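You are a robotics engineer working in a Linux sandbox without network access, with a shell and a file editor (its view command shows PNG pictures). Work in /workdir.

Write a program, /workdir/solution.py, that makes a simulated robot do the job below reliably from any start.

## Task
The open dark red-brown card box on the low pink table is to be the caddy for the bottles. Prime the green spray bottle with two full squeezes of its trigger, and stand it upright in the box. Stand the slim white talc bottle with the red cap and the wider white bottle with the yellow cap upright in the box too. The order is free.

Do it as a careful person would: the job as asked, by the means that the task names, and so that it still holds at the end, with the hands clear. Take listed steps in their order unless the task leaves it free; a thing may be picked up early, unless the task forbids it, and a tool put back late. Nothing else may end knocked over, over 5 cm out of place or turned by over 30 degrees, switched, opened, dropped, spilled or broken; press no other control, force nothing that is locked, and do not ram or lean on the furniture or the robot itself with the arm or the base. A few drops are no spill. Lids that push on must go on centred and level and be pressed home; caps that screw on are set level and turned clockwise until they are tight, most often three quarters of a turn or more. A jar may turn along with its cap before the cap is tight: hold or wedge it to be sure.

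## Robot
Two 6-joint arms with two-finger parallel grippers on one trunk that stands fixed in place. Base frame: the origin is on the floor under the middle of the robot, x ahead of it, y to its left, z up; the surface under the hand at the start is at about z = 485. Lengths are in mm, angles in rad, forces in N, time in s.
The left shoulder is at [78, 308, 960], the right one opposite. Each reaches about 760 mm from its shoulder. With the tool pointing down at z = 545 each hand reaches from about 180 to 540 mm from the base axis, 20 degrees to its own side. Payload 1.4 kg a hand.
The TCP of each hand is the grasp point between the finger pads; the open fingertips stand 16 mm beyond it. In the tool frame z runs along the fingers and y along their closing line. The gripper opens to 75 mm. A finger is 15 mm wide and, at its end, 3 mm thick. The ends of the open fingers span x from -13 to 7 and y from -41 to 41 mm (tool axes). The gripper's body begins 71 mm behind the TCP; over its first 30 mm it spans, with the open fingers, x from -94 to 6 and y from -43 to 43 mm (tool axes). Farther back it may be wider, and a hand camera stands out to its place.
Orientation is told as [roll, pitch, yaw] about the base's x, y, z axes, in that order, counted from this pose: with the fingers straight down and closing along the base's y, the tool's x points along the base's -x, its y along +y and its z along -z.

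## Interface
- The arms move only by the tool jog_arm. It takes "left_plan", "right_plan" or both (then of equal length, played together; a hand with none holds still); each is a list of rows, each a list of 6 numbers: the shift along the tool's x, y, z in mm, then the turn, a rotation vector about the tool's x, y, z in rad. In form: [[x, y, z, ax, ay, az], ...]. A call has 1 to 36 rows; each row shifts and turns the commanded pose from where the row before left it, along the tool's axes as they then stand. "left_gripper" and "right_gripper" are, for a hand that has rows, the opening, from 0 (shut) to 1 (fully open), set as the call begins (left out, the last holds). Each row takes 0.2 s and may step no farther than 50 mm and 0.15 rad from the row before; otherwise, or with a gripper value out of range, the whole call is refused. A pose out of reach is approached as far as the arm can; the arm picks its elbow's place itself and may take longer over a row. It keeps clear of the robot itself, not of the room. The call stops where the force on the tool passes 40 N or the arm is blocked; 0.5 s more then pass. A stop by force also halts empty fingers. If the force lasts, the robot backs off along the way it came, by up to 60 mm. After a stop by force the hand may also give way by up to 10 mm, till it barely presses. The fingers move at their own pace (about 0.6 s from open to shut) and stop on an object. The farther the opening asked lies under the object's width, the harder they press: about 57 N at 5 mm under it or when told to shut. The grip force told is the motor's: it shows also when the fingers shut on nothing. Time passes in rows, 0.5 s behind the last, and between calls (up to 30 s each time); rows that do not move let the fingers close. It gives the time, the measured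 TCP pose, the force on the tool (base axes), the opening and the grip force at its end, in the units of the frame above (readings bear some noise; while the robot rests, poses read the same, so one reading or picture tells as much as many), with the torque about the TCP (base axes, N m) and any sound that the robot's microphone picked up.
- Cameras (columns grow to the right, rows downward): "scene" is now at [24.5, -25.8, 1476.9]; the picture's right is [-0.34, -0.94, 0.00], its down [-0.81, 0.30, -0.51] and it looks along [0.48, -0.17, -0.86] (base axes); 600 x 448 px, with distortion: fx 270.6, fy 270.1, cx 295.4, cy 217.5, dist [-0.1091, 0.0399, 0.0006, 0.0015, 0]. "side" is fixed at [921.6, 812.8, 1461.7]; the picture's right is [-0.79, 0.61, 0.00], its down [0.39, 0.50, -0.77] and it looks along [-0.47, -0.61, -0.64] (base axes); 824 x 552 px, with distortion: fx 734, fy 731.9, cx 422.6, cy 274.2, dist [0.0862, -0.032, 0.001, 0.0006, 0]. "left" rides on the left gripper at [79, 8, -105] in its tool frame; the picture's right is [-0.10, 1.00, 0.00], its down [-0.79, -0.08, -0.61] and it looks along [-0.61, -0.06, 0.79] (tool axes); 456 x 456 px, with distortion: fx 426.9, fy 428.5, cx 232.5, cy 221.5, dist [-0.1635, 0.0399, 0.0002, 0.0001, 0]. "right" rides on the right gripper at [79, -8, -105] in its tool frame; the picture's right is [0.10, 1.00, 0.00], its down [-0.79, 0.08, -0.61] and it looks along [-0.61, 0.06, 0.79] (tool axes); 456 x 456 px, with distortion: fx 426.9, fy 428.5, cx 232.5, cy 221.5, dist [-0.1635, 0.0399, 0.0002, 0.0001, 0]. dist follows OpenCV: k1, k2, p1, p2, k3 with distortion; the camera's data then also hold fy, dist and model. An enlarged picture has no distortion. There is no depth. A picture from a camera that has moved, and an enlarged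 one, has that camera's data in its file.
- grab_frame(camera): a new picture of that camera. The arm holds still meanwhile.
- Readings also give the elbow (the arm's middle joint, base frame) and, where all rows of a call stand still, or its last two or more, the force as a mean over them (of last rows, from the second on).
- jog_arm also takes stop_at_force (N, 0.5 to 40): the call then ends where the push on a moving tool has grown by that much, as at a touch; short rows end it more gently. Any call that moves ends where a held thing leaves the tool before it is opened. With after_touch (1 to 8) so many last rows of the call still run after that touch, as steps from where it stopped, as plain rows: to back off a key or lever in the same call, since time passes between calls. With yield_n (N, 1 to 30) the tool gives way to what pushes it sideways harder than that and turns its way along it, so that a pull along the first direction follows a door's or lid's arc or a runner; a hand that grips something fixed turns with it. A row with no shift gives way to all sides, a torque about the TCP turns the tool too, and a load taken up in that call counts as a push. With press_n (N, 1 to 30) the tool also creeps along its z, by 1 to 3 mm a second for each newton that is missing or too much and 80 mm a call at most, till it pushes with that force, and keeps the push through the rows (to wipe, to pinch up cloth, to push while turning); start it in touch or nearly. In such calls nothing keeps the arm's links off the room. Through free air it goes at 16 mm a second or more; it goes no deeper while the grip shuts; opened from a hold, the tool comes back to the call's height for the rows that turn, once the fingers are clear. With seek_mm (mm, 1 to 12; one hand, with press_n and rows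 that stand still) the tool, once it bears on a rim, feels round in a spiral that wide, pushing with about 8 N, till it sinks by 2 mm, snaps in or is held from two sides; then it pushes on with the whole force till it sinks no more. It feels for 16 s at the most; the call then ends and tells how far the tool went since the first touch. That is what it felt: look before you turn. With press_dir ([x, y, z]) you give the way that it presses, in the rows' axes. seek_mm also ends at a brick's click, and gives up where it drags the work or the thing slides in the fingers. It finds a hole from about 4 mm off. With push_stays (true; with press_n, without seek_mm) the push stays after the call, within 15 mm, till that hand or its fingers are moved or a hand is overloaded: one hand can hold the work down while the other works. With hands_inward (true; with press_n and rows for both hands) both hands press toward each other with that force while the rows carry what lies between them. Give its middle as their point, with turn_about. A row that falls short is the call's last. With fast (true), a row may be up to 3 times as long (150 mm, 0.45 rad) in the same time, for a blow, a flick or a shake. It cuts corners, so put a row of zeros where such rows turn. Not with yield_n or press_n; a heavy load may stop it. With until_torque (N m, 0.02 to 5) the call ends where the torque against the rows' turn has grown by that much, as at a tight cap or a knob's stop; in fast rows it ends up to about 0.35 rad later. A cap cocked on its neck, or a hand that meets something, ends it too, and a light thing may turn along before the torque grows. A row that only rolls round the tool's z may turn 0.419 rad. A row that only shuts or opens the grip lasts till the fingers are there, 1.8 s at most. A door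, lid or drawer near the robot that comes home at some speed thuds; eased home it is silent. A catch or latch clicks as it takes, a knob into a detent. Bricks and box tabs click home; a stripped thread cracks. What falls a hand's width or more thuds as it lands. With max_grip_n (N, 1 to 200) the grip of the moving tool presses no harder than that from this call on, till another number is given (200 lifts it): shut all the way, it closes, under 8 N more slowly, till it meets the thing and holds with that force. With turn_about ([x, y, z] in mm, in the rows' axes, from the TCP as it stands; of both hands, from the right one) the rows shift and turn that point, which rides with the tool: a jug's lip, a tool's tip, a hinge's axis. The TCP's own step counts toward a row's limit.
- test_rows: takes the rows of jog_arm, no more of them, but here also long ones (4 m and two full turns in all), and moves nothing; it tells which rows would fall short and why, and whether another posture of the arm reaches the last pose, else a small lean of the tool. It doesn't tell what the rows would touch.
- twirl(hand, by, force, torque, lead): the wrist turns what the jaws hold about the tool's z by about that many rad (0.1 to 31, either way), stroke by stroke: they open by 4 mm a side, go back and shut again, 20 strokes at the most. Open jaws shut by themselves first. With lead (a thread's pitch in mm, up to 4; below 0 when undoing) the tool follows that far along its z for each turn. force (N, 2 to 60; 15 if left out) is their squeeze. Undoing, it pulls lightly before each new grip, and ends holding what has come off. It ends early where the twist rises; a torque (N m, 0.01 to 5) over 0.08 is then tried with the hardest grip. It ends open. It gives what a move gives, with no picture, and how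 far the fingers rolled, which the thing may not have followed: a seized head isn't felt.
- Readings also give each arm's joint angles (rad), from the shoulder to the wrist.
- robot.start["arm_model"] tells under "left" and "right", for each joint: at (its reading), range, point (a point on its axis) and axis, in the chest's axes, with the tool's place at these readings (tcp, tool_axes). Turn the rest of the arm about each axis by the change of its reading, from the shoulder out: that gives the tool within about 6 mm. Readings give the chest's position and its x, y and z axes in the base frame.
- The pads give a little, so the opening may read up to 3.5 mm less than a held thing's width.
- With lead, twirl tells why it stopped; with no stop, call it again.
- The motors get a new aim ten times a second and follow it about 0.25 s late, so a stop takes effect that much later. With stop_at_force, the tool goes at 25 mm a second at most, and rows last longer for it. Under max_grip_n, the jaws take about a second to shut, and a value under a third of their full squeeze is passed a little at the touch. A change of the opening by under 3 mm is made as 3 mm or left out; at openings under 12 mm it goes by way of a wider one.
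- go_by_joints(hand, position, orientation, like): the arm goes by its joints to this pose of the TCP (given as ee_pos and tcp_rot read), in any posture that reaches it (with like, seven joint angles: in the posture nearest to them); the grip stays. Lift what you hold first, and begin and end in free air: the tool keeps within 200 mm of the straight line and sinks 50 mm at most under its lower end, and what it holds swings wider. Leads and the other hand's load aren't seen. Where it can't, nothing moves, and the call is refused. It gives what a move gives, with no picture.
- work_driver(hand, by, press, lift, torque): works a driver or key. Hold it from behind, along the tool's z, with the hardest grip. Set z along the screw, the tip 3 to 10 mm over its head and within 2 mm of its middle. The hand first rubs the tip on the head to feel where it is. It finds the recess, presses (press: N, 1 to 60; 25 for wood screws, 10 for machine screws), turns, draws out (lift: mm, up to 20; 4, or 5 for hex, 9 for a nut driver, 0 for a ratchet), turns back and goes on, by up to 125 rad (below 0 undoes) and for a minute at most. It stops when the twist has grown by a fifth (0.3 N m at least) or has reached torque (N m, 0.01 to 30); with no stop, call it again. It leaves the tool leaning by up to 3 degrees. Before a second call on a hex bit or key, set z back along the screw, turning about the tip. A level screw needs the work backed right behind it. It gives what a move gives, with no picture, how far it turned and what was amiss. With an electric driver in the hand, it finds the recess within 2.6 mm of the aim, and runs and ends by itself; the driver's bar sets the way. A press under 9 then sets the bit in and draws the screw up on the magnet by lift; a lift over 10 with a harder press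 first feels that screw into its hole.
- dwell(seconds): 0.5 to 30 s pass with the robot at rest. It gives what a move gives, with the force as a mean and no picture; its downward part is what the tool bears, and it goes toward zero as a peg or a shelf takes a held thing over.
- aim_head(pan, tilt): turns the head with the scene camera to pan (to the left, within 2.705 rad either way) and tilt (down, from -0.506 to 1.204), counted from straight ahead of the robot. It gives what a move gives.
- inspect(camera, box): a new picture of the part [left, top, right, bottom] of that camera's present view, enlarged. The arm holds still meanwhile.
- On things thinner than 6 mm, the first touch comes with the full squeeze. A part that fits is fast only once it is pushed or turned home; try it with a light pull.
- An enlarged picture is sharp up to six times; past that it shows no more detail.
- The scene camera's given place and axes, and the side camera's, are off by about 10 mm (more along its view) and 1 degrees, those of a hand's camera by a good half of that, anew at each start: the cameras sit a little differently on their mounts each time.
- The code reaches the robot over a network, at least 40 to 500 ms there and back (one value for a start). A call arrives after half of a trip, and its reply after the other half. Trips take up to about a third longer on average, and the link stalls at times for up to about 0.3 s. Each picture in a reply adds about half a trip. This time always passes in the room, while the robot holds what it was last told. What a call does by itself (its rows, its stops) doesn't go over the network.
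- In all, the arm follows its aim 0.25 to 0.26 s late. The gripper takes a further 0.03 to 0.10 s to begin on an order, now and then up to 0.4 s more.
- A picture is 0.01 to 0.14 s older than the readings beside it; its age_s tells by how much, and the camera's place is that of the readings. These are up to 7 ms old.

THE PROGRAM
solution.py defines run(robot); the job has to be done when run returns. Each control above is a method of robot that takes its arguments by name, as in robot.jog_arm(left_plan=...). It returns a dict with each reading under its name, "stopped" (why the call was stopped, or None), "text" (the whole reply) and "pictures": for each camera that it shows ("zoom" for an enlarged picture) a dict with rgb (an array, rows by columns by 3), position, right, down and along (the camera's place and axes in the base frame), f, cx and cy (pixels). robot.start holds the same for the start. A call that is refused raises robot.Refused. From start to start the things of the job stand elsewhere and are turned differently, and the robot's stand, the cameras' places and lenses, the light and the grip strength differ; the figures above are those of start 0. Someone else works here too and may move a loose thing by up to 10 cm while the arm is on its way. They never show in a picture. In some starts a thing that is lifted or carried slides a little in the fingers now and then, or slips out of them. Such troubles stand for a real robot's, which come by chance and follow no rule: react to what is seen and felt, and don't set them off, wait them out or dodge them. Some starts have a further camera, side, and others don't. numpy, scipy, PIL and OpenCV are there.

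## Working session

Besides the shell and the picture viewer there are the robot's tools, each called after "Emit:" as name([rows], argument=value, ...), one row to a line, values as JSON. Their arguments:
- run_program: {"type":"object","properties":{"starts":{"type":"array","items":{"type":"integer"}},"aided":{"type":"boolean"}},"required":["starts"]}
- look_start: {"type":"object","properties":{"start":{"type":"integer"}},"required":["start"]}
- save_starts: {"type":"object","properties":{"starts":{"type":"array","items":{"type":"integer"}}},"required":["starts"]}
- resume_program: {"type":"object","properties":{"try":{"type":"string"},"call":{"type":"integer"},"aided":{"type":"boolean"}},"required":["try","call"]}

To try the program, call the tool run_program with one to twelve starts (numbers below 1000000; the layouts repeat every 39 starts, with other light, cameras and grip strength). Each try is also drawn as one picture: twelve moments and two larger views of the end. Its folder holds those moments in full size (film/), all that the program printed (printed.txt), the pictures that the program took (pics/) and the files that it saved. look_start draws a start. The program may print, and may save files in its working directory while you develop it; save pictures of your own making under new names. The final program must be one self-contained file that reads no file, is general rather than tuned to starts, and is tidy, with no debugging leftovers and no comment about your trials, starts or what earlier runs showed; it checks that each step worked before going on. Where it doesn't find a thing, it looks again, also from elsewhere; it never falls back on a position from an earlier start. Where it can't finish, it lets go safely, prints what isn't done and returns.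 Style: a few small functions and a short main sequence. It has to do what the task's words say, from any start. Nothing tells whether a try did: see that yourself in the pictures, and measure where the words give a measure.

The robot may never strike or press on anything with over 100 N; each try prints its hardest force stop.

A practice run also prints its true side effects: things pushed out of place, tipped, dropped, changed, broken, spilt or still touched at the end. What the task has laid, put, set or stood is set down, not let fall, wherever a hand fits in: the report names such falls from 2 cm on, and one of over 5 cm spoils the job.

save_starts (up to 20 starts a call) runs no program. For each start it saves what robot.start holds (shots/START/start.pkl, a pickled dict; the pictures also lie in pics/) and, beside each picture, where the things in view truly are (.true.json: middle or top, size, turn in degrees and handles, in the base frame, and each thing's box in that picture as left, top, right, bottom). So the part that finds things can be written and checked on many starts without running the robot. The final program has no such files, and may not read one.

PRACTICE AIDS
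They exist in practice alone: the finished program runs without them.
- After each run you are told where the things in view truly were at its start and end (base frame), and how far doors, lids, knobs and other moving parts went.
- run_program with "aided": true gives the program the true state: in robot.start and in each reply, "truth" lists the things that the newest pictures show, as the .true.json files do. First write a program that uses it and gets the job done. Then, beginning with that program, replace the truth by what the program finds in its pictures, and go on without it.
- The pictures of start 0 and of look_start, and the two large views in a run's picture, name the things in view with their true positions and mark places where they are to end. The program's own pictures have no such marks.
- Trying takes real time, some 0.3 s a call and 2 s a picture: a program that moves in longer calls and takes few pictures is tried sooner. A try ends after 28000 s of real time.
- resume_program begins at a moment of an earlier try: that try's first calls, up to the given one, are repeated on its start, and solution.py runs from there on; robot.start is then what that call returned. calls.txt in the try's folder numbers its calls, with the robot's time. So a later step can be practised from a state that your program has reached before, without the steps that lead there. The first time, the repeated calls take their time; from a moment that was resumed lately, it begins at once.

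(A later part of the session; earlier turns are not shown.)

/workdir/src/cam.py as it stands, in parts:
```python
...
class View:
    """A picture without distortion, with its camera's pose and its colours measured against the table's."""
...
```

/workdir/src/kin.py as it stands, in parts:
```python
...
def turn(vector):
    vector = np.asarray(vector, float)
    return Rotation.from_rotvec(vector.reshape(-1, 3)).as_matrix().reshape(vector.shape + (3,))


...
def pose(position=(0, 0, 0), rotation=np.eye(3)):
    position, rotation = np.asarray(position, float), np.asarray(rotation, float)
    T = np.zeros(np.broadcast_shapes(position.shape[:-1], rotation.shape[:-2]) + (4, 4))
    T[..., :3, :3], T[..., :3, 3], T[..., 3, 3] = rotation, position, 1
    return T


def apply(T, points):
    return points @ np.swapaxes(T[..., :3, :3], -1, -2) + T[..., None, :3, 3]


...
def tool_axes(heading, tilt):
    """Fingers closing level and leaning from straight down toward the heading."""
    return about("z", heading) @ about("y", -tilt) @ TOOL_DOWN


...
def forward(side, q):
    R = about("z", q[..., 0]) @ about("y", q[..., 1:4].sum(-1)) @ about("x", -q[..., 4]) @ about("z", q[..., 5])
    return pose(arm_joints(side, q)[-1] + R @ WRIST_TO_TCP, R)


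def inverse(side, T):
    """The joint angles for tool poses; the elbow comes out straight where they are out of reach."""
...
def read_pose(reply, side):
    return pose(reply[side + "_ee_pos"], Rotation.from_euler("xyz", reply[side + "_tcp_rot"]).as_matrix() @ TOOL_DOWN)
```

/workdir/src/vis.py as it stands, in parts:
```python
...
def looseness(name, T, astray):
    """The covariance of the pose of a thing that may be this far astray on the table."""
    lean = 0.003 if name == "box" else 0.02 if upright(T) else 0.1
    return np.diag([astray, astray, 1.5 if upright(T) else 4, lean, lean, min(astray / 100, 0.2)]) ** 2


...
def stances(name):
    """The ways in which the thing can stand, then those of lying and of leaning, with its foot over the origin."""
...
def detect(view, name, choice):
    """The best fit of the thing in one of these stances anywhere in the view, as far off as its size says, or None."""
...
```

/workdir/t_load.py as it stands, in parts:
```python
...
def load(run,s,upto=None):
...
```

```bash
cd /workdir && python - <<'E'
exec(open('src/kin.py').read())
import pickle
np.set_printoptions(suppress=True,precision=3,linewidth=200)
log=pickle.load(open('runs/030_start127/d.pkl','rb'))
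G=pose([0,0,150],tool_axes(np.radians(90),np.radians(67)))@pose([5,0,-3])
for zc in (150,120,100,80,60):
  L=[];Lev=[];Fr=[];qp=None
  for c,r in log:
    q=inverse('left',read_pose(r,'left'));H=inv(G)@pose([0,0,zc])
    if qp is not None:
        L.append(c-q);Lev.append((forward('left',q+1e-4*np.eye(6))@H-forward('left',q)@H)[:,2,3]/1e-4);Fr.append(np.sign(q-qp))
    qp=q
  L,Lev,Fr=map(np.array,(L,Lev,Fr));o=[]
  for j in range(1,6):
    A=np.c_[Lev[:,j]/1000,Fr[:,j],np.ones(len(L))];k,*_=np.linalg.lstsq(A,L[:,j],rcond=None)
    o.append('%s %.4f'%(k,np.std(L[:,j]-A@k)))
  print(zc,*o,sep=' | ')
E
```

```text
150 | [ 0.063  0.013 -0.005] 0.0073 | [ 0.053  0.008 -0.006] 0.0051 | [0.732 0.005 0.047] 0.0077 | [ 0.676  0.004 -0.   ] 0.0052 | [ 1.088  0.004 -0.003] 0.0042
120 | [ 0.059  0.013 -0.007] 0.0072 | [ 0.047  0.008 -0.009] 0.0051 | [0.64  0.005 0.029] 0.0070 | [0.632 0.004 0.   ] 0.0040 | [ 0.641  0.004 -0.003] 0.0042
100 | [ 0.057  0.012 -0.008] 0.0072 | [ 0.044  0.008 -0.01 ] 0.0052 | [0.589 0.004 0.019] 0.0068 | [0.6   0.004 0.001] 0.0037 | [ 0.503  0.004 -0.003] 0.0042
80 | [ 0.054  0.012 -0.01 ] 0.0072 | [ 0.041  0.008 -0.011] 0.0052 | [0.544 0.004 0.01 ] 0.0068 | [0.568 0.005 0.002] 0.0038 | [ 0.414  0.004 -0.003] 0.0042
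60 | [ 0.052  0.012 -0.011] 0.0072 | [ 0.038  0.008 -0.012] 0.0052 | [0.506 0.004 0.002] 0.0069 | [0.536 0.005 0.003] 0.0042 | [ 0.351  0.004 -0.003] 0.0042
```

```bash
cd /workdir && python - <<'E'
import re,glob,numpy as np
np.set_printoptions(suppress=True,precision=0,linewidth=200)
out={}
for d in sorted(glob.glob('runs/019*')+glob.glob('runs/023*')+glob.glob('runs/016*')):
    try: G=open(d+'/log.txt').read().split('\n')
    except: continue
    last={}
    for l in G:
        m=re.search(r' sight \d+ . (\w+)  q.* err \[(.*?)\]',l)
        if m: last[m[1]]=np.array(m[2].split(),float)
        if ' map ' in l:
            for n,e in re.findall(r'\|(\w+) \[.*?\] err \[(.*?)\]',l):
                e=np.array(e.split(),float)
                if n in last: out.setdefault(n,[]).append(np.linalg.norm(e-last[n]))
            last={}
for n,v in out.items(): print(n,np.sort(v)[::-1][:25],len(v))
E
```

```text
box [3. 3. 3. 3. 2. 2. 2. 2. 2. 2. 2. 2. 2. 2. 2. 2. 2. 1. 1. 1. 1. 1. 1. 1. 1.] 93
wide [13. 12. 12. 12. 11. 10. 10. 10. 10. 10. 10.  9.  8.  8.  7.  6.  6.  5.  4.  3.  3.  0.  0.  0.  0.] 28
talc [17. 17. 15. 13. 13. 12. 12. 11. 11. 11. 10. 10. 10.  9.  9.  8.  6.  4.  3.  1.  0.  0.  0.  0.  0.] 33
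spray [33. 18. 17. 16. 14. 13. 13. 13. 13. 11. 11. 11. 11. 11. 10.  9.  8.  7.  6.  4.  4.  4.  4.  4.  4.] 63
flask [0. 0. 0. 0. 0. 0. 0. 0. 0. 0.] 10
```

```bash
cd /workdir && cat > t_lean.py <<'E'
import sys,glob,pickle,re,time
exec(''.join(open(f'src/{n}.py').read() for n in('kin','cam','vis')))
np.set_printoptions(suppress=True,precision=2,linewidth=200)
for f in sorted(glob.glob(sys.argv[1])):
    pic,P,tr,hid=pickle.load(open(f,'rb'))
    if pic['rgb'].shape[1]!=600: continue
    v=View(pic);v.pose=P;v.hidden=hid;o=f[5:]
    for n in BOTTLES:
        t=time.time();a=detect(v,n,next(stances(n)))
        if not a: continue
        T=a.pose;top=apply(T,SHAPES[n][0][1]).mean(0);S=looseness(n,T,5);S[3,3]=S[4,4]=.1**2
        fs=[fit(v,n,pose(top,turn(.3*np.array([np.cos(k),np.sin(k),0])))@pose(-top)@T,S,np.zeros(3)) for k in np.arange(8)*np.pi/4]
        fs=[x for x in fs if x.pose[2,2]<.98] or fs
        b=max(fs,key=lambda x:x.match)
        o+=' | %s %.2f %+.2f %2.0f%s'%(n,a.match,b.match-a.match,np.degrees(np.arccos(b.pose[2,2])),' <<<<' if b.match>a.match else '')
    print(o,flush=True)
E
export OMP_NUM_THREADS=1; (python t_lean.py 'runs/023_start1[012]*/n*.pkl' > p0.txt & python t_lean.py 'runs/019*/n*.pkl' > p1.txt; wait); cat p0.txt p1.txt | cut -c1-130
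```

```text
023_start101/n03.pkl | wide 0.68 -0.11 20 | talc 0.60 +0.22 18 <<<< | spray 0.74 -0.29 12
023_start101/n13.pkl | wide 0.88 -0.16 20 | talc 0.60 +0.04 12 <<<< | spray 0.74 -0.38 20
023_start101/n23.pkl | wide 0.87 -0.23 18 | talc 0.81 -0.08 18 | spray 0.73 -0.36 20
023_start101/n32.pkl | wide 0.88 -0.27 15 | talc 0.81 +0.01 20 <<<< | spray 0.72 -0.34 14
023_start101/n42.pkl | wide 0.83 -0.21 15 | talc 0.82 -0.05 19 | spray 0.68 -0.29 14
023_start101/n53.pkl | wide 0.85 -0.11 20 | spray 0.69 -0.38 13
023_start109/n07.pkl | wide 0.73 -0.11 12 | spray 0.82 -0.35 14
023_start109/n17.pkl | wide 0.78 -0.04  2 | talc 0.83 -0.02 13 | spray 0.82 -0.30 12
023_start109/n29.pkl | wide 0.79 -0.15 12 | talc 0.81 +0.02 12 <<<< | spray 0.79 -0.33 14
023_start109/n38.pkl | wide 0.76 -0.15 15 | talc 0.86 -0.07 15 | spray 0.74 -0.38 13
023_start109/n48.pkl | wide 0.80 -0.19 15 | talc 0.56 +0.34 17 <<<< | spray 0.72 -0.33 13
023_start109/n60.pkl | wide 0.72 -0.04 20 | talc 0.59 +0.32 18 <<<< | spray 0.71 -0.25 12
023_start109/n75.pkl | wide 0.75 -0.10 12 | talc 0.65 -0.03 18 | spray 0.70 -0.28 12
023_start109/n76.pkl | wide 0.75 -0.10 12 | talc 0.65 -0.03 18 | spray 0.70 -0.28 12
023_start109/n86.pkl | wide 0.61 +0.02 14 <<<< | talc 0.90 -0.17 19 | spray 0.75 -0.31 12
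023_start110/n05.pkl | wide 0.65 +0.02 19 <<<< | talc 0.78 +0.17 17 <<<< | spray 0.67 -0.23 21
023_start110/n15.pkl | wide 0.77 -0.10 17 | talc 0.75 +0.19 17 <<<< | spray 0.68 -0.21 21
023_start110/n25.pkl | wide 0.67 +0.03 17 <<<< | talc 0.77 +0.02 12 <<<< | spray 0.67 -0.21 21
023_start110/n35.pkl | wide 0.65 +0.07 17 <<<< | talc 0.81 -0.04 16 | spray 0.68 -0.21 22
023_start110/n44.pkl | wide 0.67 +0.03 16 <<<< | talc 0.81 -0.02 17 | spray 0.68 -0.24 13
023_start110/n56.pkl | wide 0.64 +0.03 17 <<<< | talc 0.81 +0.02 16 <<<< | spray 0.71 -0.29 13
023_start124/n03.pkl | wide 0.80 -0.05 14 | talc 0.67 +0.09 15 <<<< | spray 0.80 -0.41 19
023_start124/n13.pkl | wide 0.81 -0.01  2 | talc 0.73 -0.04 20 | spray 0.80 -0.32 12
023_start124/n25.pkl | wide 0.85 -0.16 18 | talc 0.88 -0.08 13 | spray 0.81 -0.43 18
023_start124/n35.pkl | wide 0.85 -0.11 12 | talc 0.89 -0.05 12 | spray 0.82 -0.41 24
023_start124/n50.pkl | wide 0.69 +0.08 14 <<<< | talc 0.88 -0.05 13 | spray 0.80 -0.34 18
023_start124/n51.pkl | wide 0.69 +0.08 14 <<<< | talc 0.88 -0.05 13 | spray 0.80 -0.34 18
023_start124/n63.pkl | wide 0.82 -0.07 12 | talc 0.83 +0.02 14 <<<< | spray 0.80 -0.30 12
023_start127/n03.pkl | wide 0.77 -0.09 17 | talc 0.84 -0.14 20 | spray 0.83 -0.39 15
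023_start127/n13.pkl | wide 0.84 -0.19 16 | talc 0.85 -0.11 18 | spray 0.83 -0.40 16
023_start127/n23.pkl | wide 0.85 -0.18 20 | talc 0.90 -0.21 12 | spray 0.83 -0.38 16
023_start127/n33.pkl | wide 0.84 -0.21 15 | talc 0.90 -0.01  2 | spray 0.81 -0.38 15
023_start127/n49.pkl | wide 0.84 -0.18 18 | talc 0.90 -0.01  2
023_start127/n50.pkl | wide 0.84 -0.18 18 | talc 0.90 -0.01  2
023_start127/n63.pkl | wide 0.76 -0.03 13 | talc 0.91 -0.15 28
023_start127/n64.pkl | wide 0.76 -0.03 13 | talc 0.91 -0.15 28
023_start127/n77.pkl | wide 0.70 +0.05 15 <<<< | talc 0.91 -0.03  2 | spray 0.69 -0.20 19
023_start127/n78.pkl | wide 0.70 +0.05 15 <<<< | talc 0.91 -0.03  2 | spray 0.69 -0.20 19
019_start10/n03.pkl | wide 0.65 +0.01 16 <<<< | talc 0.78 -0.10 20 | spray 0.80 -0.39 17
019_start10/n13.pkl | wide 0.78 +0.01  3 <<<< | talc 0.81 -0.09 18 | spray 0.79 -0.39 17
019_start10/n23.pkl | wide 0.77 +0.04  2 <<<< | talc 0.85 -0.07 13 | spray 0.80 -0.39 18
019_start10/n33.pkl | wide 0.80 +0.00  2 <<<< | talc 0.86 -0.08 12 | spray 0.79 -0.40 17
019_start10/n48.pkl | wide 0.80 -0.14 16 | talc 0.85 -0.06 13 | spray 0.73 -0.29 20
019_start10/n49.pkl | wide 0.80 -0.14 16 | talc 0.85 -0.06 13 | spray 0.73 -0.29 20
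019_start10/n61.pkl | wide 0.81 +0.03  3 <<<< | talc 0.82 -0.04 12 | spray 0.67 -0.24 16
019_start28/n05.pkl | wide 0.74 +0.00 15 <<<< | talc 0.65 +0.31 17 <<<< | spray 0.78 -0.37 17
019_start28/n106.pkl | talc 0.44 +0.04 21 <<<< | spray 0.75 -0.35 12
019_start28/n108.pkl | talc 0.44 +0.04 21 <<<< | spray 0.75 -0.35 12
019_start28/n109.pkl | talc 0.44 +0.04 21 <<<< | spray 0.75 -0.35 12
019_start28/n123.pkl | spray 0.79 -0.37 24
019_start28/n137.pkl | spray 0.81 -0.45 14
019_start28/n139.pkl | spray 0.81 -0.45 14
019_start28/n148.pkl | spray 0.80 -0.35 26
019_start28/n15.pkl | wide 0.90 -0.25 26 | talc 0.61 +0.36 17 <<<< | spray 0.79 -0.41 16
019_start28/n151.pkl | spray 0.80 -0.35 26
019_start28/n160.pkl | spray 0.79 -0.39 12
019_start28/n163.pkl | spray 0.79 -0.39 12
019_start28/n29.pkl | wide 0.79 +0.02 13 <<<< | talc 0.49 +0.10 19 <<<< | spray 0.79 -0.39 12
019_start28/n30.pkl | wide 0.79 +0.02 13 <<<< | talc 0.49 +0.10 19 <<<< | spray 0.79 -0.39 12
019_start28/n34.pkl | wide 0.79 +0.01 13 <<<< | talc 0.48 +0.12 13 <<<< | spray 0.79 -0.38 13
019_start28/n35.pkl | wide 0.79 +0.01 13 <<<< | talc 0.48 +0.12 13 <<<< | spray 0.79 -0.38 13
019_start28/n45.pkl | wide 0.78 +0.03 13 <<<< | talc 0.49 +0.15 12 <<<< | spray 0.79 -0.40 13
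019_start28/n49.pkl | wide 0.78 +0.03 13 <<<< | talc 0.49 +0.11 13 <<<< | spray 0.80 -0.37 13
019_start28/n50.pkl | wide 0.78 +0.03 13 <<<< | talc 0.49 +0.11 13 <<<< | spray 0.80 -0.37 13
019_start28/n62.pkl | wide 0.79 +0.01 13 <<<< | talc 0.51 +0.13 12 <<<< | spray 0.76 -0.36 17
019_start28/n66.pkl | wide 0.78 +0.03 13 <<<< | talc 0.51 +0.23 29 <<<< | spray 0.75 -0.36 20
019_start28/n67.pkl | wide 0.78 +0.03 13 <<<< | talc 0.51 +0.23 29 <<<< | spray 0.75 -0.36 20
019_start28/n76.pkl
019_start28/n78.pkl
019_start28/n81.pkl
019_start28/n82.pkl
019_start28/n93.pkl | wide 0.49 +0.13 19 <<<< | spray 0.77 -0.35 14
019_start28/n94.pkl | wide 0.49 +0.13 19 <<<< | spray 0.77 -0.35 14
019_start29/n05.pkl | wide 0.81 -0.05 14 | talc 0.65 +0.29 17 <<<< | spray 0.82 -0.37 14
019_start29/n15.pkl | wide 0.84 +0.04  2 <<<< | talc 0.67 +0.27 17 <<<< | spray 0.80 -0.37 15
019_start29/n25.pkl | wide 0.82 -0.19 22 | talc 0.85 -0.06 21 | spray 0.80 -0.38 14
019_start29/n35.pkl | wide 0.84 -0.10 19 | talc 0.84 -0.05 20 | spray 0.80 -0.29 15
019_start29/n47.pkl | wide 0.84 -0.12 19 | talc 0.81 -0.01 22 | spray 0.69 -0.21 17
019_start34/n05.pkl | wide 0.74 +0.03 14 <<<< | talc 0.67 -0.00 13 | spray 0.78 -0.33 20
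019_start34/n15.pkl | wide 0.89 -0.08 12 | talc 0.68 +0.01 12 <<<< | spray 0.78 -0.37 15
019_start34/n25.pkl | wide 0.90 -0.16 14 | talc 0.82 -0.02 17 | spray 0.78 -0.38 15
019_start34/n35.pkl | wide 0.88 -0.11 13 | talc 0.84 -0.02 17 | spray 0.77 -0.35 14
019_start34/n47.pkl | wide 0.89 -0.13 13 | talc 0.80 +0.02 18 <<<< | spray 0.71 -0.35 14
019_start7/n05.pkl | wide 0.82 -0.05 14 | talc 0.71 +0.14 16 <<<< | spray 0.81 -0.40 18
019_start7/n15.pkl | wide 0.91 -0.28 25 | talc 0.75 -0.06 17 | spray 0.82 -0.42 15
019_start7/n25.pkl | wide 0.90 -0.26 15 | talc 0.83 +0.03 12 <<<< | spray 0.82 -0.42 18
019_start7/n35.pkl | wide 0.88 -0.26 24 | talc 0.86 -0.04 12 | spray 0.83 -0.43 16
019_start7/n44.pkl | wide 0.89 -0.16 19 | talc 0.81 +0.01 15 <<<< | spray 0.77 -0.29 20
019_start7/n56.pkl | wide 0.88 -0.28 25 | talc 0.84 -0.02 12 | spray 0.72 -0.26 16
```

```bash
cd /workdir; ls; wc -l src/*; cat build.sh; cat ed.py; cat src/hand.py
```

```text
brief.sh
build.sh
dump.py
e.py
ed.py
exp1.py
exp2.py
exp3.py
geo.py
mont.py
old
p0.txt
p1.txt
pics
runs
shots
solution.py
src
start0
t_ask.py
t_blk.py
t_col.py
t_det.py
t_err.py
t_f.py
t_f2.py
t_fin.py
t_fin2.py
t_fin3.py
t_fit.py
t_hold.py
t_lean.py
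t_lee.py
t_load.py
t_loc.py
t_m.py
t_map.py
t_mx.py
t_plan.py
t_rng.py
t_room.py
t_room2.py
t_sc.py
t_x.py
vv.py
   65 src/cam.py
  117 src/debug.py
   13 src/exp.py
  207 src/hand.py
  276 src/job.py
  122 src/kin.py
  239 src/plan.py
  299 src/vis.py
 1338 total
#!/bin/bash
cd /workdir; cat src/kin.py src/cam.py src/vis.py src/hand.py src/plan.py src/job.py > solution.py
[ "$1" = final ] || cat src/debug.py >> solution.py
python -c "import ast;ast.parse(open('solution.py').read())" && wc -l solution.py
def sub(f,a,b,n=1):
    s=open(f).read(); assert s.count(a)>=1,(f,a); open(f,'w').write(s.replace(a,b) if n==0 else s.replace(a,b,n))
K,C,V,H,P,J,D=('src/%s.py'%n for n in('kin','cam','vis','hand','plan','job','debug'))


# ---------------------------------------------------------------- one hand

ERROR_SPREAD = np.diag([0.015, 0.015, 0.02, 0.045, 0.045, 0.045, 15, 15, 5]) ** 2
ERROR_DRIFT = np.diag([0.002, 0.002, 0.002, 0.005, 0.005, 0.005, 2, 2, 1.2]) ** 2
FRICTION = np.array([0.003, 0.01, 0.004, 0.004, 0.005, 0.004])
GIVE_UNDER_SPRAY = np.array([0, 0.07, 0.11, 0.53, 0.55, 0]) / 1000  # rad for each mm of lever
BRISK, SLOW = 40, 14


class Hand:
    """One arm with its gripper and camera. Its error is six joint offsets and a shift, learnt from the pictures."""

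    def __init__(self, robot, side):
        self.robot, self.side = robot, side
        self.reading, self.gap = read_pose(robot.start, side), robot.start[side + "_finger_gap"]
        self.aim, self.drag = self.reading, np.zeros(6)
        self.error, self.doubt, self.learnt_at = np.zeros(9), ERROR_SPREAD, self.q
        self.low, self.high = LOW, HIGH
        view = View(robot.start["pictures"][side])
        self.camera = view.pose = inv(self.reading) @ view.pose
        self.finger_maps, self.mount = finger_edges(view), np.eye(4)
        self.load = self.hold = None
        self.mishaps = []
        self.rest = pose([330, 1.4 * BASE[side][1], 920], TOOL_DOWN)

    def joints(self, T):
        return inverse(self.side, pose(-self.error[6:]) @ T) - self.error[:6]

    def tool(self, q, change=0):
        error = self.error + change
        return pose(error[6:]) @ forward(self.side, q + error[:6])

    @property
    def q(self):
        return inverse(self.side, self.reading)

    @property
    def pose(self):
        return self.tool(self.q)

    def margins(self, q):
        return np.minimum(q - self.low, self.high - q)

    def note_ends(self, text):
        """A joint whose reading is off meets its end early; from then on it is kept short of that."""
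        q, ended = self.q, np.array([f"joint {number} at its end" in text for number in range(1, 7)])
        self.low = np.where(ended & (q < LOW + 0.25), q + SPARE_RANGE, self.low)
        self.high = np.where(ended & (q > HIGH - 0.25), q - SPARE_RANGE, self.high)

    def reach(self, poses):
        """Joint angles for poses; where a joint is at its end, the position is kept rather than the turn."""
        wanted, weights = self.joints(poses), np.array([1, 1, 1, 40, 40, 40])
        q = wanted.clip(self.low, self.high)
        for _ in range(4 if (q != wanted).any() else 0):
            tool = self.tool(q)
            slopes = np.stack([step_between(tool, self.tool(q + change)) * weights / 1e-4 for change in 1e-4 * np.eye(6)], -1)
            slopes *= ((q > self.low) & (q < self.high))[..., None, :]
            change = np.linalg.pinv(slopes) @ (step_between(tool, poses) * weights)[..., None]
            q = (q + change[..., 0].clip(-0.2, 0.2)).clip(self.low, self.high)
        return q

    def levers(self, q):
        """By how many mm each joint lifts the hand for a rad."""
        return np.stack([(self.tool(q + change) - self.tool(q))[..., 2, 3] / 1e-4 for change in 1e-4 * np.eye(6)], -1)

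    def borne(self):
        """The joint angles that the arm has to be told to stay where it is with its load."""
        return self.q + self.drag + (self.load == "spray") * GIVE_UNDER_SPRAY * self.levers(self.q)

    def jog(self, rows, **options):
        """Play rows, and keep account of the pose that the arm has been told."""
        for part in np.split(np.array(rows, float), range(36, len(rows), 36)):
            reply = self.robot.jog_arm(**{self.side + "_plan": part.tolist()}, **options)
            self.reading, self.gap = read_pose(reply, self.side), reply[self.side + "_finger_gap"]
            cut_short = reply["stopped"] or "out of reach" in reply["text"]
            self.aim = forward(self.side, self.borne()) if cut_short or not self.load else reduce(stepped, part, self.aim)
            require(not reply["stopped"], f"the {self.side} arm was stopped: {reply['stopped']}")
            if cut_short:
                self.note_ends(reply["text"])
                break

    def grip(self, gap, force=200, aside=0):
        """Set the fingers' gap, while the hand moves aside along their closing line."""
        rows = [[0, aside / 2, 0, 0, 0, 0]] * 2 + [[0] * 6] * (5 if gap == 0 else 2)
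        self.jog(rows, max_grip_n=force, **{self.side + "_gripper": gap / 75})

    def line(self, A, B):
        """Joint angles along the straight way between two poses, as far as the joints go."""
        return self.reach(stepped(A, np.linspace(0, 1, 20)[:, None] * step_between(A, B)))

    def sweeps(self, first, last):
        """Joint angles on an easy arc between two postures and, if there is one, on an arc that steadies the load."""
        path = np.linspace(first, last, 50)
        yield path
        if self.load:
            poses = self.tool(path)
            axis = (poses @ self.hold)[:, :3, 2]
            wanted = np.linspace(axis[0], axis[-1], len(path))
            poses[:, :3, :3] = turn(np.cross(axis, wanted / norm(wanted, axis=1, keepdims=True))) @ poses[:, :3, :3]
            path = self.joints(poses)
            if self.margins(path).min() > -SPARE_RANGE and np.abs(np.diff(path, axis=0)).max() < 0.2:
                yield path

    def lean(self, poses):
        """How far from upright a held bottle would be at these poses of the hand."""
        return np.arccos(np.clip((poses @ self.hold)[..., 2, 2], -1, 1)) if self.load else np.zeros(len(poses))

    def carried(self):
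        """The balls that cover the held bottle, in the tool's frame."""
        return np.c_[apply(self.hold, BALLS[self.load][:, :3]), BALLS[self.load][:, 3]] if self.load else ()

    def follow(self, path, pace):
        """Run along a path of joint angles, the command leading by what the load and the joints' friction take up."""
        sag, commands = inverse(self.side, self.aim) - self.q - self.drag, []
        for q, change in zip(path, np.diff(path, axis=0, prepend=[self.q])):
            self.drag = (self.drag + 1.5 * change).clip(-FRICTION, FRICTION)
            commands.append(q + sag + self.drag)
        if apart(self.tool(commands[-1]), self.tool(path[-1])) > 62:
            # An arm that ends far behind its command counts as blocked, so friction is left to hold it up.
            self.drag = -FRICTION * np.tanh(sag / 0.02)
            commands.append(path[-1] + sag + self.drag)
        self.command(commands, pace)

    def take_up(self, name, hold):
        """Begin to bear a bottle that the fingers have shut on."""
        self.load, self.hold = name, hold
        self.command([self.q + 0.8 * (self.borne() - self.q)], SLOW)

    def relax(self):
        """Take the command back to where the arm is, so that it bears no load and won't spring up without one."""
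        self.drag = np.zeros(6)
        self.command([self.q], SLOW / 2)

    def command(self, path, pace):
        """Tell the arm a path of joint angles, easing in and out, at up to pace mm a row."""
        path = np.vstack([inverse(self.side, self.aim), np.clip(path, self.low - SPARE_RANGE, self.high + SPARE_RANGE)])
        steps = step_between(forward(self.side, path[:-1]), forward(self.side, path[1:]))
        effort = np.r_[0, np.maximum(norm(steps[:, :3], axis=1), 330 * norm(steps[:, 3:], axis=1)).cumsum()] / pace
        eased = effort[-1] * (1 - np.cos(np.linspace(0, np.pi, int(1.6 * effort[-1]) + 2))) / 2
        poses = forward(self.side, np.stack([np.interp(eased, effort, q) for q in path.T], 1))
        self.jog(step_between(poses[:-1], poses[1:]))

    def slide(self, goal, within=2.0):
        """Go straight to the goal, then make up for what the soft joints fall short of it."""
        goal = self.tool(self.reach(goal))
        for count in range(6):
            if apart(self.pose, goal) < within + 0.6 * count:
                break
            self.follow(self.line(self.pose, goal), SLOW)

    def lower(self, goal):
        """Sink in steps toward the goal until the hand follows no more, and give how far above the goal that was."""
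        short = 0.0
        for count in range(40):
            height = self.pose[2, 3] - goal[2, 3]
            step = 10 if height > 22 else 4
            self.follow(self.line(self.pose, pose(UP * (height - step)) @ goal), SLOW)
            sunk = height - (self.pose[2, 3] - goal[2, 3])
            short = short + step - sunk if count and sunk < 0.6 * step else 0
            if short > 1.3 * step or height - sunk < -25:
                break
        self.relax()
        return self.pose[2, 3] - goal[2, 3]

    def view(self):
        """A picture from the hand's camera, whose seat is checked against the open fingertips in it."""
        view = View(self.robot.grab_frame(camera=self.side)["pictures"][self.side])
        self.reading, view.pose = view.pose @ inv(self.camera), self.camera
        if self.gap > 73:
            self.finger_maps = self.finger_maps + finger_edges(view)
            self.mount = mount_correction(view, self.finger_maps)
        view.pose = self.mount @ self.camera
        jaw = JAW - [0, (75 - self.gap) / 2, 0]
        view.hide(jaw, jaw * [1, -1, 1], PALM)
        view.pose = self.pose @ view.pose
        return view

    def check_hold(self, view):
        """See whether the held bottle has slid down or clearly swung between the pads, and blank it out of the view."""
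        T, hinge, pads = self.pose @ self.hold, self.pose[:3, 1], self.pose[:3, 3]
        slide, swing = np.r_[12 * T[:3, 2], 0, 0, 0], 0.2 * np.r_[np.cross(hinge, centre_of(T, self.load) - pads), hinge]
        spread = np.diag([1.5, 1.5, 1.5, 0.01, 0.01, 0.01]) ** 2 + np.outer(slide, slide)
        slid, swung = track(view, self.load, T, spread), track(view, self.load, T, spread + np.outer(swing, swing))
        found = swung if swung.match > slid.match + 0.11 else slid
        if found.match > CLEAR_MATCH:
            self.hold = inv(self.pose) @ found.pose
        view.hide(*(apply(self.pose @ self.hold, part) for _, part in SHAPES[self.load]))

    def sight(self, name, T, astray):
        """Look for a thing that should be near T. Learn the arm's error from it and give its pose, or None."""
        view, centre, before = self.view(), centre_of(T, name), self.pose
        if self.load:
            self.check_hold(view)
        carried = inv(before) @ pose(centre)
        effect = np.stack([step_between(self.tool(self.q, change) @ carried, pose(centre)) / 1e-4
                           for change in 1e-4 * np.eye(9)], 1)
        doubt = self.doubt + ERROR_DRIFT * (1 + 5 * min(norm(self.q - self.learnt_at), 1.5))
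        spread = effect @ doubt @ effect.T + looseness(name, T, astray)
        found = track(view, name, T, spread)
        if found.match < LEAST_MATCH or found.move @ inv(spread) @ found.move > 30:
            return None
        gain = doubt @ effect.T @ inv(spread)
        self.error, self.doubt = self.error + gain @ found.move, doubt - gain @ (spread - found.spread) @ gain.T
        self.learnt_at = self.q
        return resting(self.pose @ inv(before) @ found.pose, name, lowest(T, name))
```

```bash
cd /workdir; cat src/job.py
```

```text
# ---------------------------------------------------------------- the job

SQUEEZES, ROUNDS = 2, 16
UNDER_THE_TRUNK = [(220, -200), (190, -300), (240, 40)]
ELSEWHERE = [(380, -320), (300, 250), (500, -100), (550, 250)]
VERGES = 125, 200


class Job:
    """What is known of the table and what has been done so far, with the steps that do the rest."""

    def __init__(self, robot):
        self.robot, self.hands = robot, [Hand(robot, side) for side in BASE]
        self.things, self.spots, self.verge, self.head_error = {}, [], VERGES[0], None
        self.squeezes, self.stowed, self.upset = 0, set(), set()
        self.unsearched, self.last_pick = {"flask"}, None

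    @property
    def layout(self):
        return Layout(self.hands, self.things, self.spots, self.verge)

    def travel(self, hand, goal):
        for path, room in self.layout.way(hand, goal):
            if np.ptp(path, axis=0).max() > 0.01:
                hand.follow(path, np.clip(room, 1.5 * SLOW, BRISK))
                require(apart(hand.pose, hand.tool(path[-1])) < 45, f"the {hand.side} hand doesn't get where it should")
                hand.slide(hand.tool(path[-1]), within=6)

    def park(self, but=None):
        for hand in self.hands:
            if hand is not but and apart(hand.pose, hand.rest) > 50:
                self.travel(hand, hand.rest)

    def face(self, point, hand=None, lowest=0):
        """Bring a hand, the nearer one unless told, to a good viewpoint on the point; give that hand."""
        hand = hand or self.hands[int(point[1] < 100)]
        self.park(but=hand)
        self.travel(hand, self.layout.viewpoint(hand, np.asarray(point, float), lowest))
        return hand

    def sees(self, hand, name, astray=3):
        """Whether the hand's camera finds the thing about where it should be; if so, its pose is updated."""
        T = hand.sight(name, self.things[name], astray)
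        if T is not None:
            self.things[name] = T
        return T is not None

    def finds(self, hand, name):
        """The same, from a good viewpoint."""
        return self.sees(self.face(centre_of(self.things[name], name), hand), name)

    def overview(self):
        """The head camera's view of the table, its place corrected by how large the box looks."""
        self.park()
        self.robot.aim_head(pan=0, tilt=1.15)
        camera = self.robot.start["pictures"]["scene"]
        middle, half = np.array([camera["cx"], camera["cy"]]), camera["f"] * np.array([0.66, 0.49])
        box = np.r_[np.maximum(middle - half, 0), np.minimum(middle + half, camera["rgb"].shape[1::-1])]
        view = View(self.robot.inspect(camera="scene", box=box.astype(int).tolist())["pictures"]["zoom"])
        view.hide(PLATE)
        if self.head_error is None and (found := detect(view, "box", next(stances("box")))):
            self.head_error = (TABLE - found.pose[2, 3]) / view.pose[2, 2]
        view.pose = view.pose @ pose([0, 0, self.head_error or 0])
        return view

    def note(self, name, T):
        self.things[name] = T
        if all(norm(T[:2, 3] - other) > 20 for other in self.spots):
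            self.spots.append(T[:2, 3])

    def pin_down(self, name, view):
        """Settle where and how a thing stands from this view and a second, near one; forget it if it isn't there."""
        spotted = list(spot(view, name))
        guesses = spotted + [self.things[name]] if name in self.things else spotted
        if not guesses:
            return
        self.things[name] = guesses[0]
        hand = self.face(np.mean([centre_of(T, name) for T in guesses], 0))
        views = view, hand.view()
        self.things[name] = max(guesses + list(spot(views[1], name)), key=lambda T: likelihood(views, name, T))
        if self.sees(hand, name, astray=20):
            self.note(name, self.things[name])
            if upright(self.things[name]):
                self.upset.discard(name)
        else:
            del self.things[name]

    def survey(self):
        """Map the table with the head camera, and with the hands' cameras where that doesn't do."""
        view, needed = self.overview(), {"box", *BOTTLES}
        seen = {name: next(spot(view, name), None) for name in SHAPES} | {"posy": detect_posy(view)}
        standing = {name: T for name, T in seen.items() if T is not None and upright(T)}
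        for name, T in standing.items():
            self.note(name, T)
        for hand in self.hands:
            if hand.doubt is ERROR_SPREAD and "box" in standing:
                require(self.finds(hand, "box"), "the box isn't where it was")
        for name in sorted(needed - set(standing) | self.upset):
            if name in self.upset or name not in self.things or not self.finds(None, name):
                self.pin_down(name, view)
        for points, sought in ((UNDER_THE_TRUNK, needed | self.unsearched), (ELSEWHERE, needed)):
            for x, y in points:
                if missing := sought - set(self.things):
                    view = self.face([x, y, TABLE + 100], lowest=TABLE + 350).view()
                    for name in sorted(missing):
                        self.pin_down(name, view)
        self.unsearched = set()

    def left_over(self):
        """The bottles that haven't been set down in the box, or don't stand there any more."""
        return [name for name in BOTTLES if name not in self.stowed or not {name, "box"} <= set(self.things) or not upright(self.things[name])
                or np.any(np.abs((inv(self.things["box"]) @ self.things[name])[:2, 3]) > BOX_INSIDE)]

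    def next_step(self):
        """The first step of a plan for the bottles that are left; if need be, one in the box is moved for them."""
        known = [name for name in BOTTLES if {name, "box"} <= set(self.things)]
        names = [name for name in known if name in self.left_over()]
        for more in [[]] + [[name] for name in known if names and name not in names]:
            for self.verge in VERGES:
                if step := self.layout.plan(names + more, self.squeezes < SQUEEZES)[1]:
                    return step
        return None

    def target(self, step):
        """The hand's pose for the step's grasp, on the bottle as it was last seen."""
        return self.things[step.name] @ step.spin @ step.grasp.pose

    def approach(self, step):
        """Come to within sight and a straight way of the grasp."""
        hand, name, grasp = step.hand, step.name, step.grasp
        require(self.finds(hand, name), f"the {TITLES[name]} isn't where it was")
        cost = self.layout.grasp_cost(hand, name, grasp, self.target(step)[None])[0]
        require(cost < 2 * TOO_DEAR, f"the {TITLES[name]} is out of reach that way")
        self.travel(hand, self.target(step) @ pose(grasp.away * STAND_OFF))

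    def close_in(self, step, astray=3):
        """Bring the open fingers round the bottle, looking at it on the way."""
        hand, name, grasp = step.hand, step.name, step.grasp
        for back in (45, 0):
            require(self.sees(hand, name, astray), f"the {TITLES[name]} isn't where it was")
            if back:
                hand.grip(grasp.opening)
            goal = self.target(step) @ pose(grasp.away * back)
            hand.slide(goal, within=1.5)
            miss = step_between(goal, hand.pose)
            require(norm(miss[:3]) < 6 and norm(miss[3:]) < 0.1 + back / 500, f"the hand doesn't get to the {TITLES[name]}")

    def back_out(self, hand, away):
        hand.slide(hand.pose @ pose(away * STAND_OFF), within=8)
        hand.grip(75)

    def squeeze(self, hand):
        """Press the trigger home and let it go, the hand giving way so that the finger behind the collar stays put."""
        tailward = np.sign(dot(hand.pose[:3, 1], self.things["spray"][:3, 0]))
        hand.grip(65)
        hand.grip(0, force=30, aside=6 * tailward)
        pressed = hand.gap
        hand.grip(75, aside=-6 * tailward)
        require(40 < pressed < 55, f"the trigger wasn't pressed home: the fingers stopped {pressed:.0f} mm apart")

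    def prime(self, step):
        self.approach(step)
        while self.squeezes < SQUEEZES:
            self.close_in(step, astray=10 if self.squeezes else 3)
            self.squeeze(step.hand)
            self.squeezes += 1
            self.back_out(step.hand, step.grasp.away)

    def pick(self, step):
        hand, name, grasp = step.hand, step.name, step.grasp
        self.approach(step)
        self.close_in(step)
        miss = step_between(self.target(step), hand.pose) * [1, 0, 1, 0, 1, 0]
        hand.grip(0)
        require(abs(hand.gap - grasp.width) < 6, f"the fingers didn't get the {TITLES[name]}")
        self.last_pick, lifted = grasp, HOVER @ hand.pose
        self.stowed.discard(name)
        del self.things[name]
        hand.take_up(name, inv(stepped(grasp.pose, miss)))
        hand.slide(lifted, within=8)

    def hover(self, hand, places, fees=0):
        """Carry the bottle to above the one of these places that suits the arm best, and give that place."""
        places = spun(places, SPINS[hand.load])
        costs = self.layout.grasp_cost(hand, hand.load, self.last_pick, places @ inv(hand.hold))
        require(costs.min(initial=np.inf) < 2 * TOO_DEAR, f"there is no room to put the {TITLES[hand.load]} down")
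        costs += np.reshape(fees, (-1, 1)) + norm(places[..., :2, 3] - hand.pose[:2, 3], axis=-1) / 50
        place = places.reshape(-1, 4, 4)[np.argmin(costs)]
        self.travel(hand, HOVER @ place @ inv(hand.hold))
        return place

    def hover_over_box(self, hand, slot):
        """The same for a slot of the box, or for another one if that has turned out much harder to reach."""
        box, (others, fees) = self.things["box"], self.layout.slots(hand.load, last=False)
        return inv(box) @ self.hover(hand, np.vstack([box @ slot[None], others]), np.r_[0, fees + TOO_DEAR / 2])

    def set_down(self, hand, place, leeway=30):
        name, goal = hand.load, place @ inv(hand.hold)
        hand.slide(HOVER @ goal, within=3)
        require(-20 < hand.lower(goal) < leeway, f"the {TITLES[name]} didn't come down where it should")
        hand.grip(self.last_pick.opening)
        hand.load, self.things[name] = None, place
        self.back_out(hand, self.last_pick.away)
        require(self.sees(hand, name, astray=8), f"the {TITLES[name]} doesn't stand where it was put")

    def shift(self, step):
        self.pick(step)
        place = self.hover(step.hand, step.place[None])
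        step.hand.check_hold(step.hand.view())
        self.set_down(step.hand, place)

    def stow(self, step):
        hand = step.hand
        self.pick(step)
        slot = self.hover_over_box(hand, step.place)
        if not self.sees(hand, "box"):
            require(self.finds(hand, "box"), "the box isn't where it was")
            slot = self.hover_over_box(hand, step.place)
        self.set_down(hand, self.things["box"] @ slot)
        self.stowed.add(step.name)

    def do(self, step):
        """Carry a step out. After a failure the bottle is looked at closely, and that grasp is less liked."""
        tried = self.target(step)
        try:
            getattr(self, step.action)(step)
        except (Trouble, ValueError, self.robot.Refused):
            step.hand.mishaps.append(tried)
            step.hand.doubt = ERROR_SPREAD
            self.upset.add(step.name)
            raise

    def let_go(self):
        """Stand a held bottle on the table, and draw the hands away from the things."""
        for hand in self.hands:
            if hand.load:
                hand.grip(0)
            if hand.load and hand.gap > 12:
                hand.slide(pose(40 * UP) @ hand.pose, within=8)
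                hand.check_hold(hand.view())
                self.set_down(hand, self.hover(hand, *self.layout.stations(hand.load)), leeway=80)
            hand.load = None
            if hand.gap < 73 or hand.pose[2, 3] < TABLE + 260:
                hand.grip(min(hand.gap + 25, 75))
                self.back_out(hand, -UP)

    def report(self):
        if self.squeezes < SQUEEZES:
            print(f"Not done: the spray bottle has had {self.squeezes} of its {SQUEEZES} squeezes.")
        for name in self.left_over():
            print(f"Not done: the {TITLES[name]} hasn't been stood in the box.")


def attempt(robot, action):
    """Whether the action ran through; what went wrong is printed."""
    try:
        action()
    except (Trouble, ValueError, robot.Refused) as trouble:
        print("Trouble:", trouble)
        return False
    return True


def run(robot):
    job = Job(robot)
    for _ in range(ROUNDS):
        if attempt(robot, job.let_go) and attempt(robot, job.survey):
            step = job.next_step()
            if step is None:
                break
            attempt(robot, lambda: job.do(step))
    if attempt(robot, job.let_go):
        attempt(robot, job.park)
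    job.report()
```

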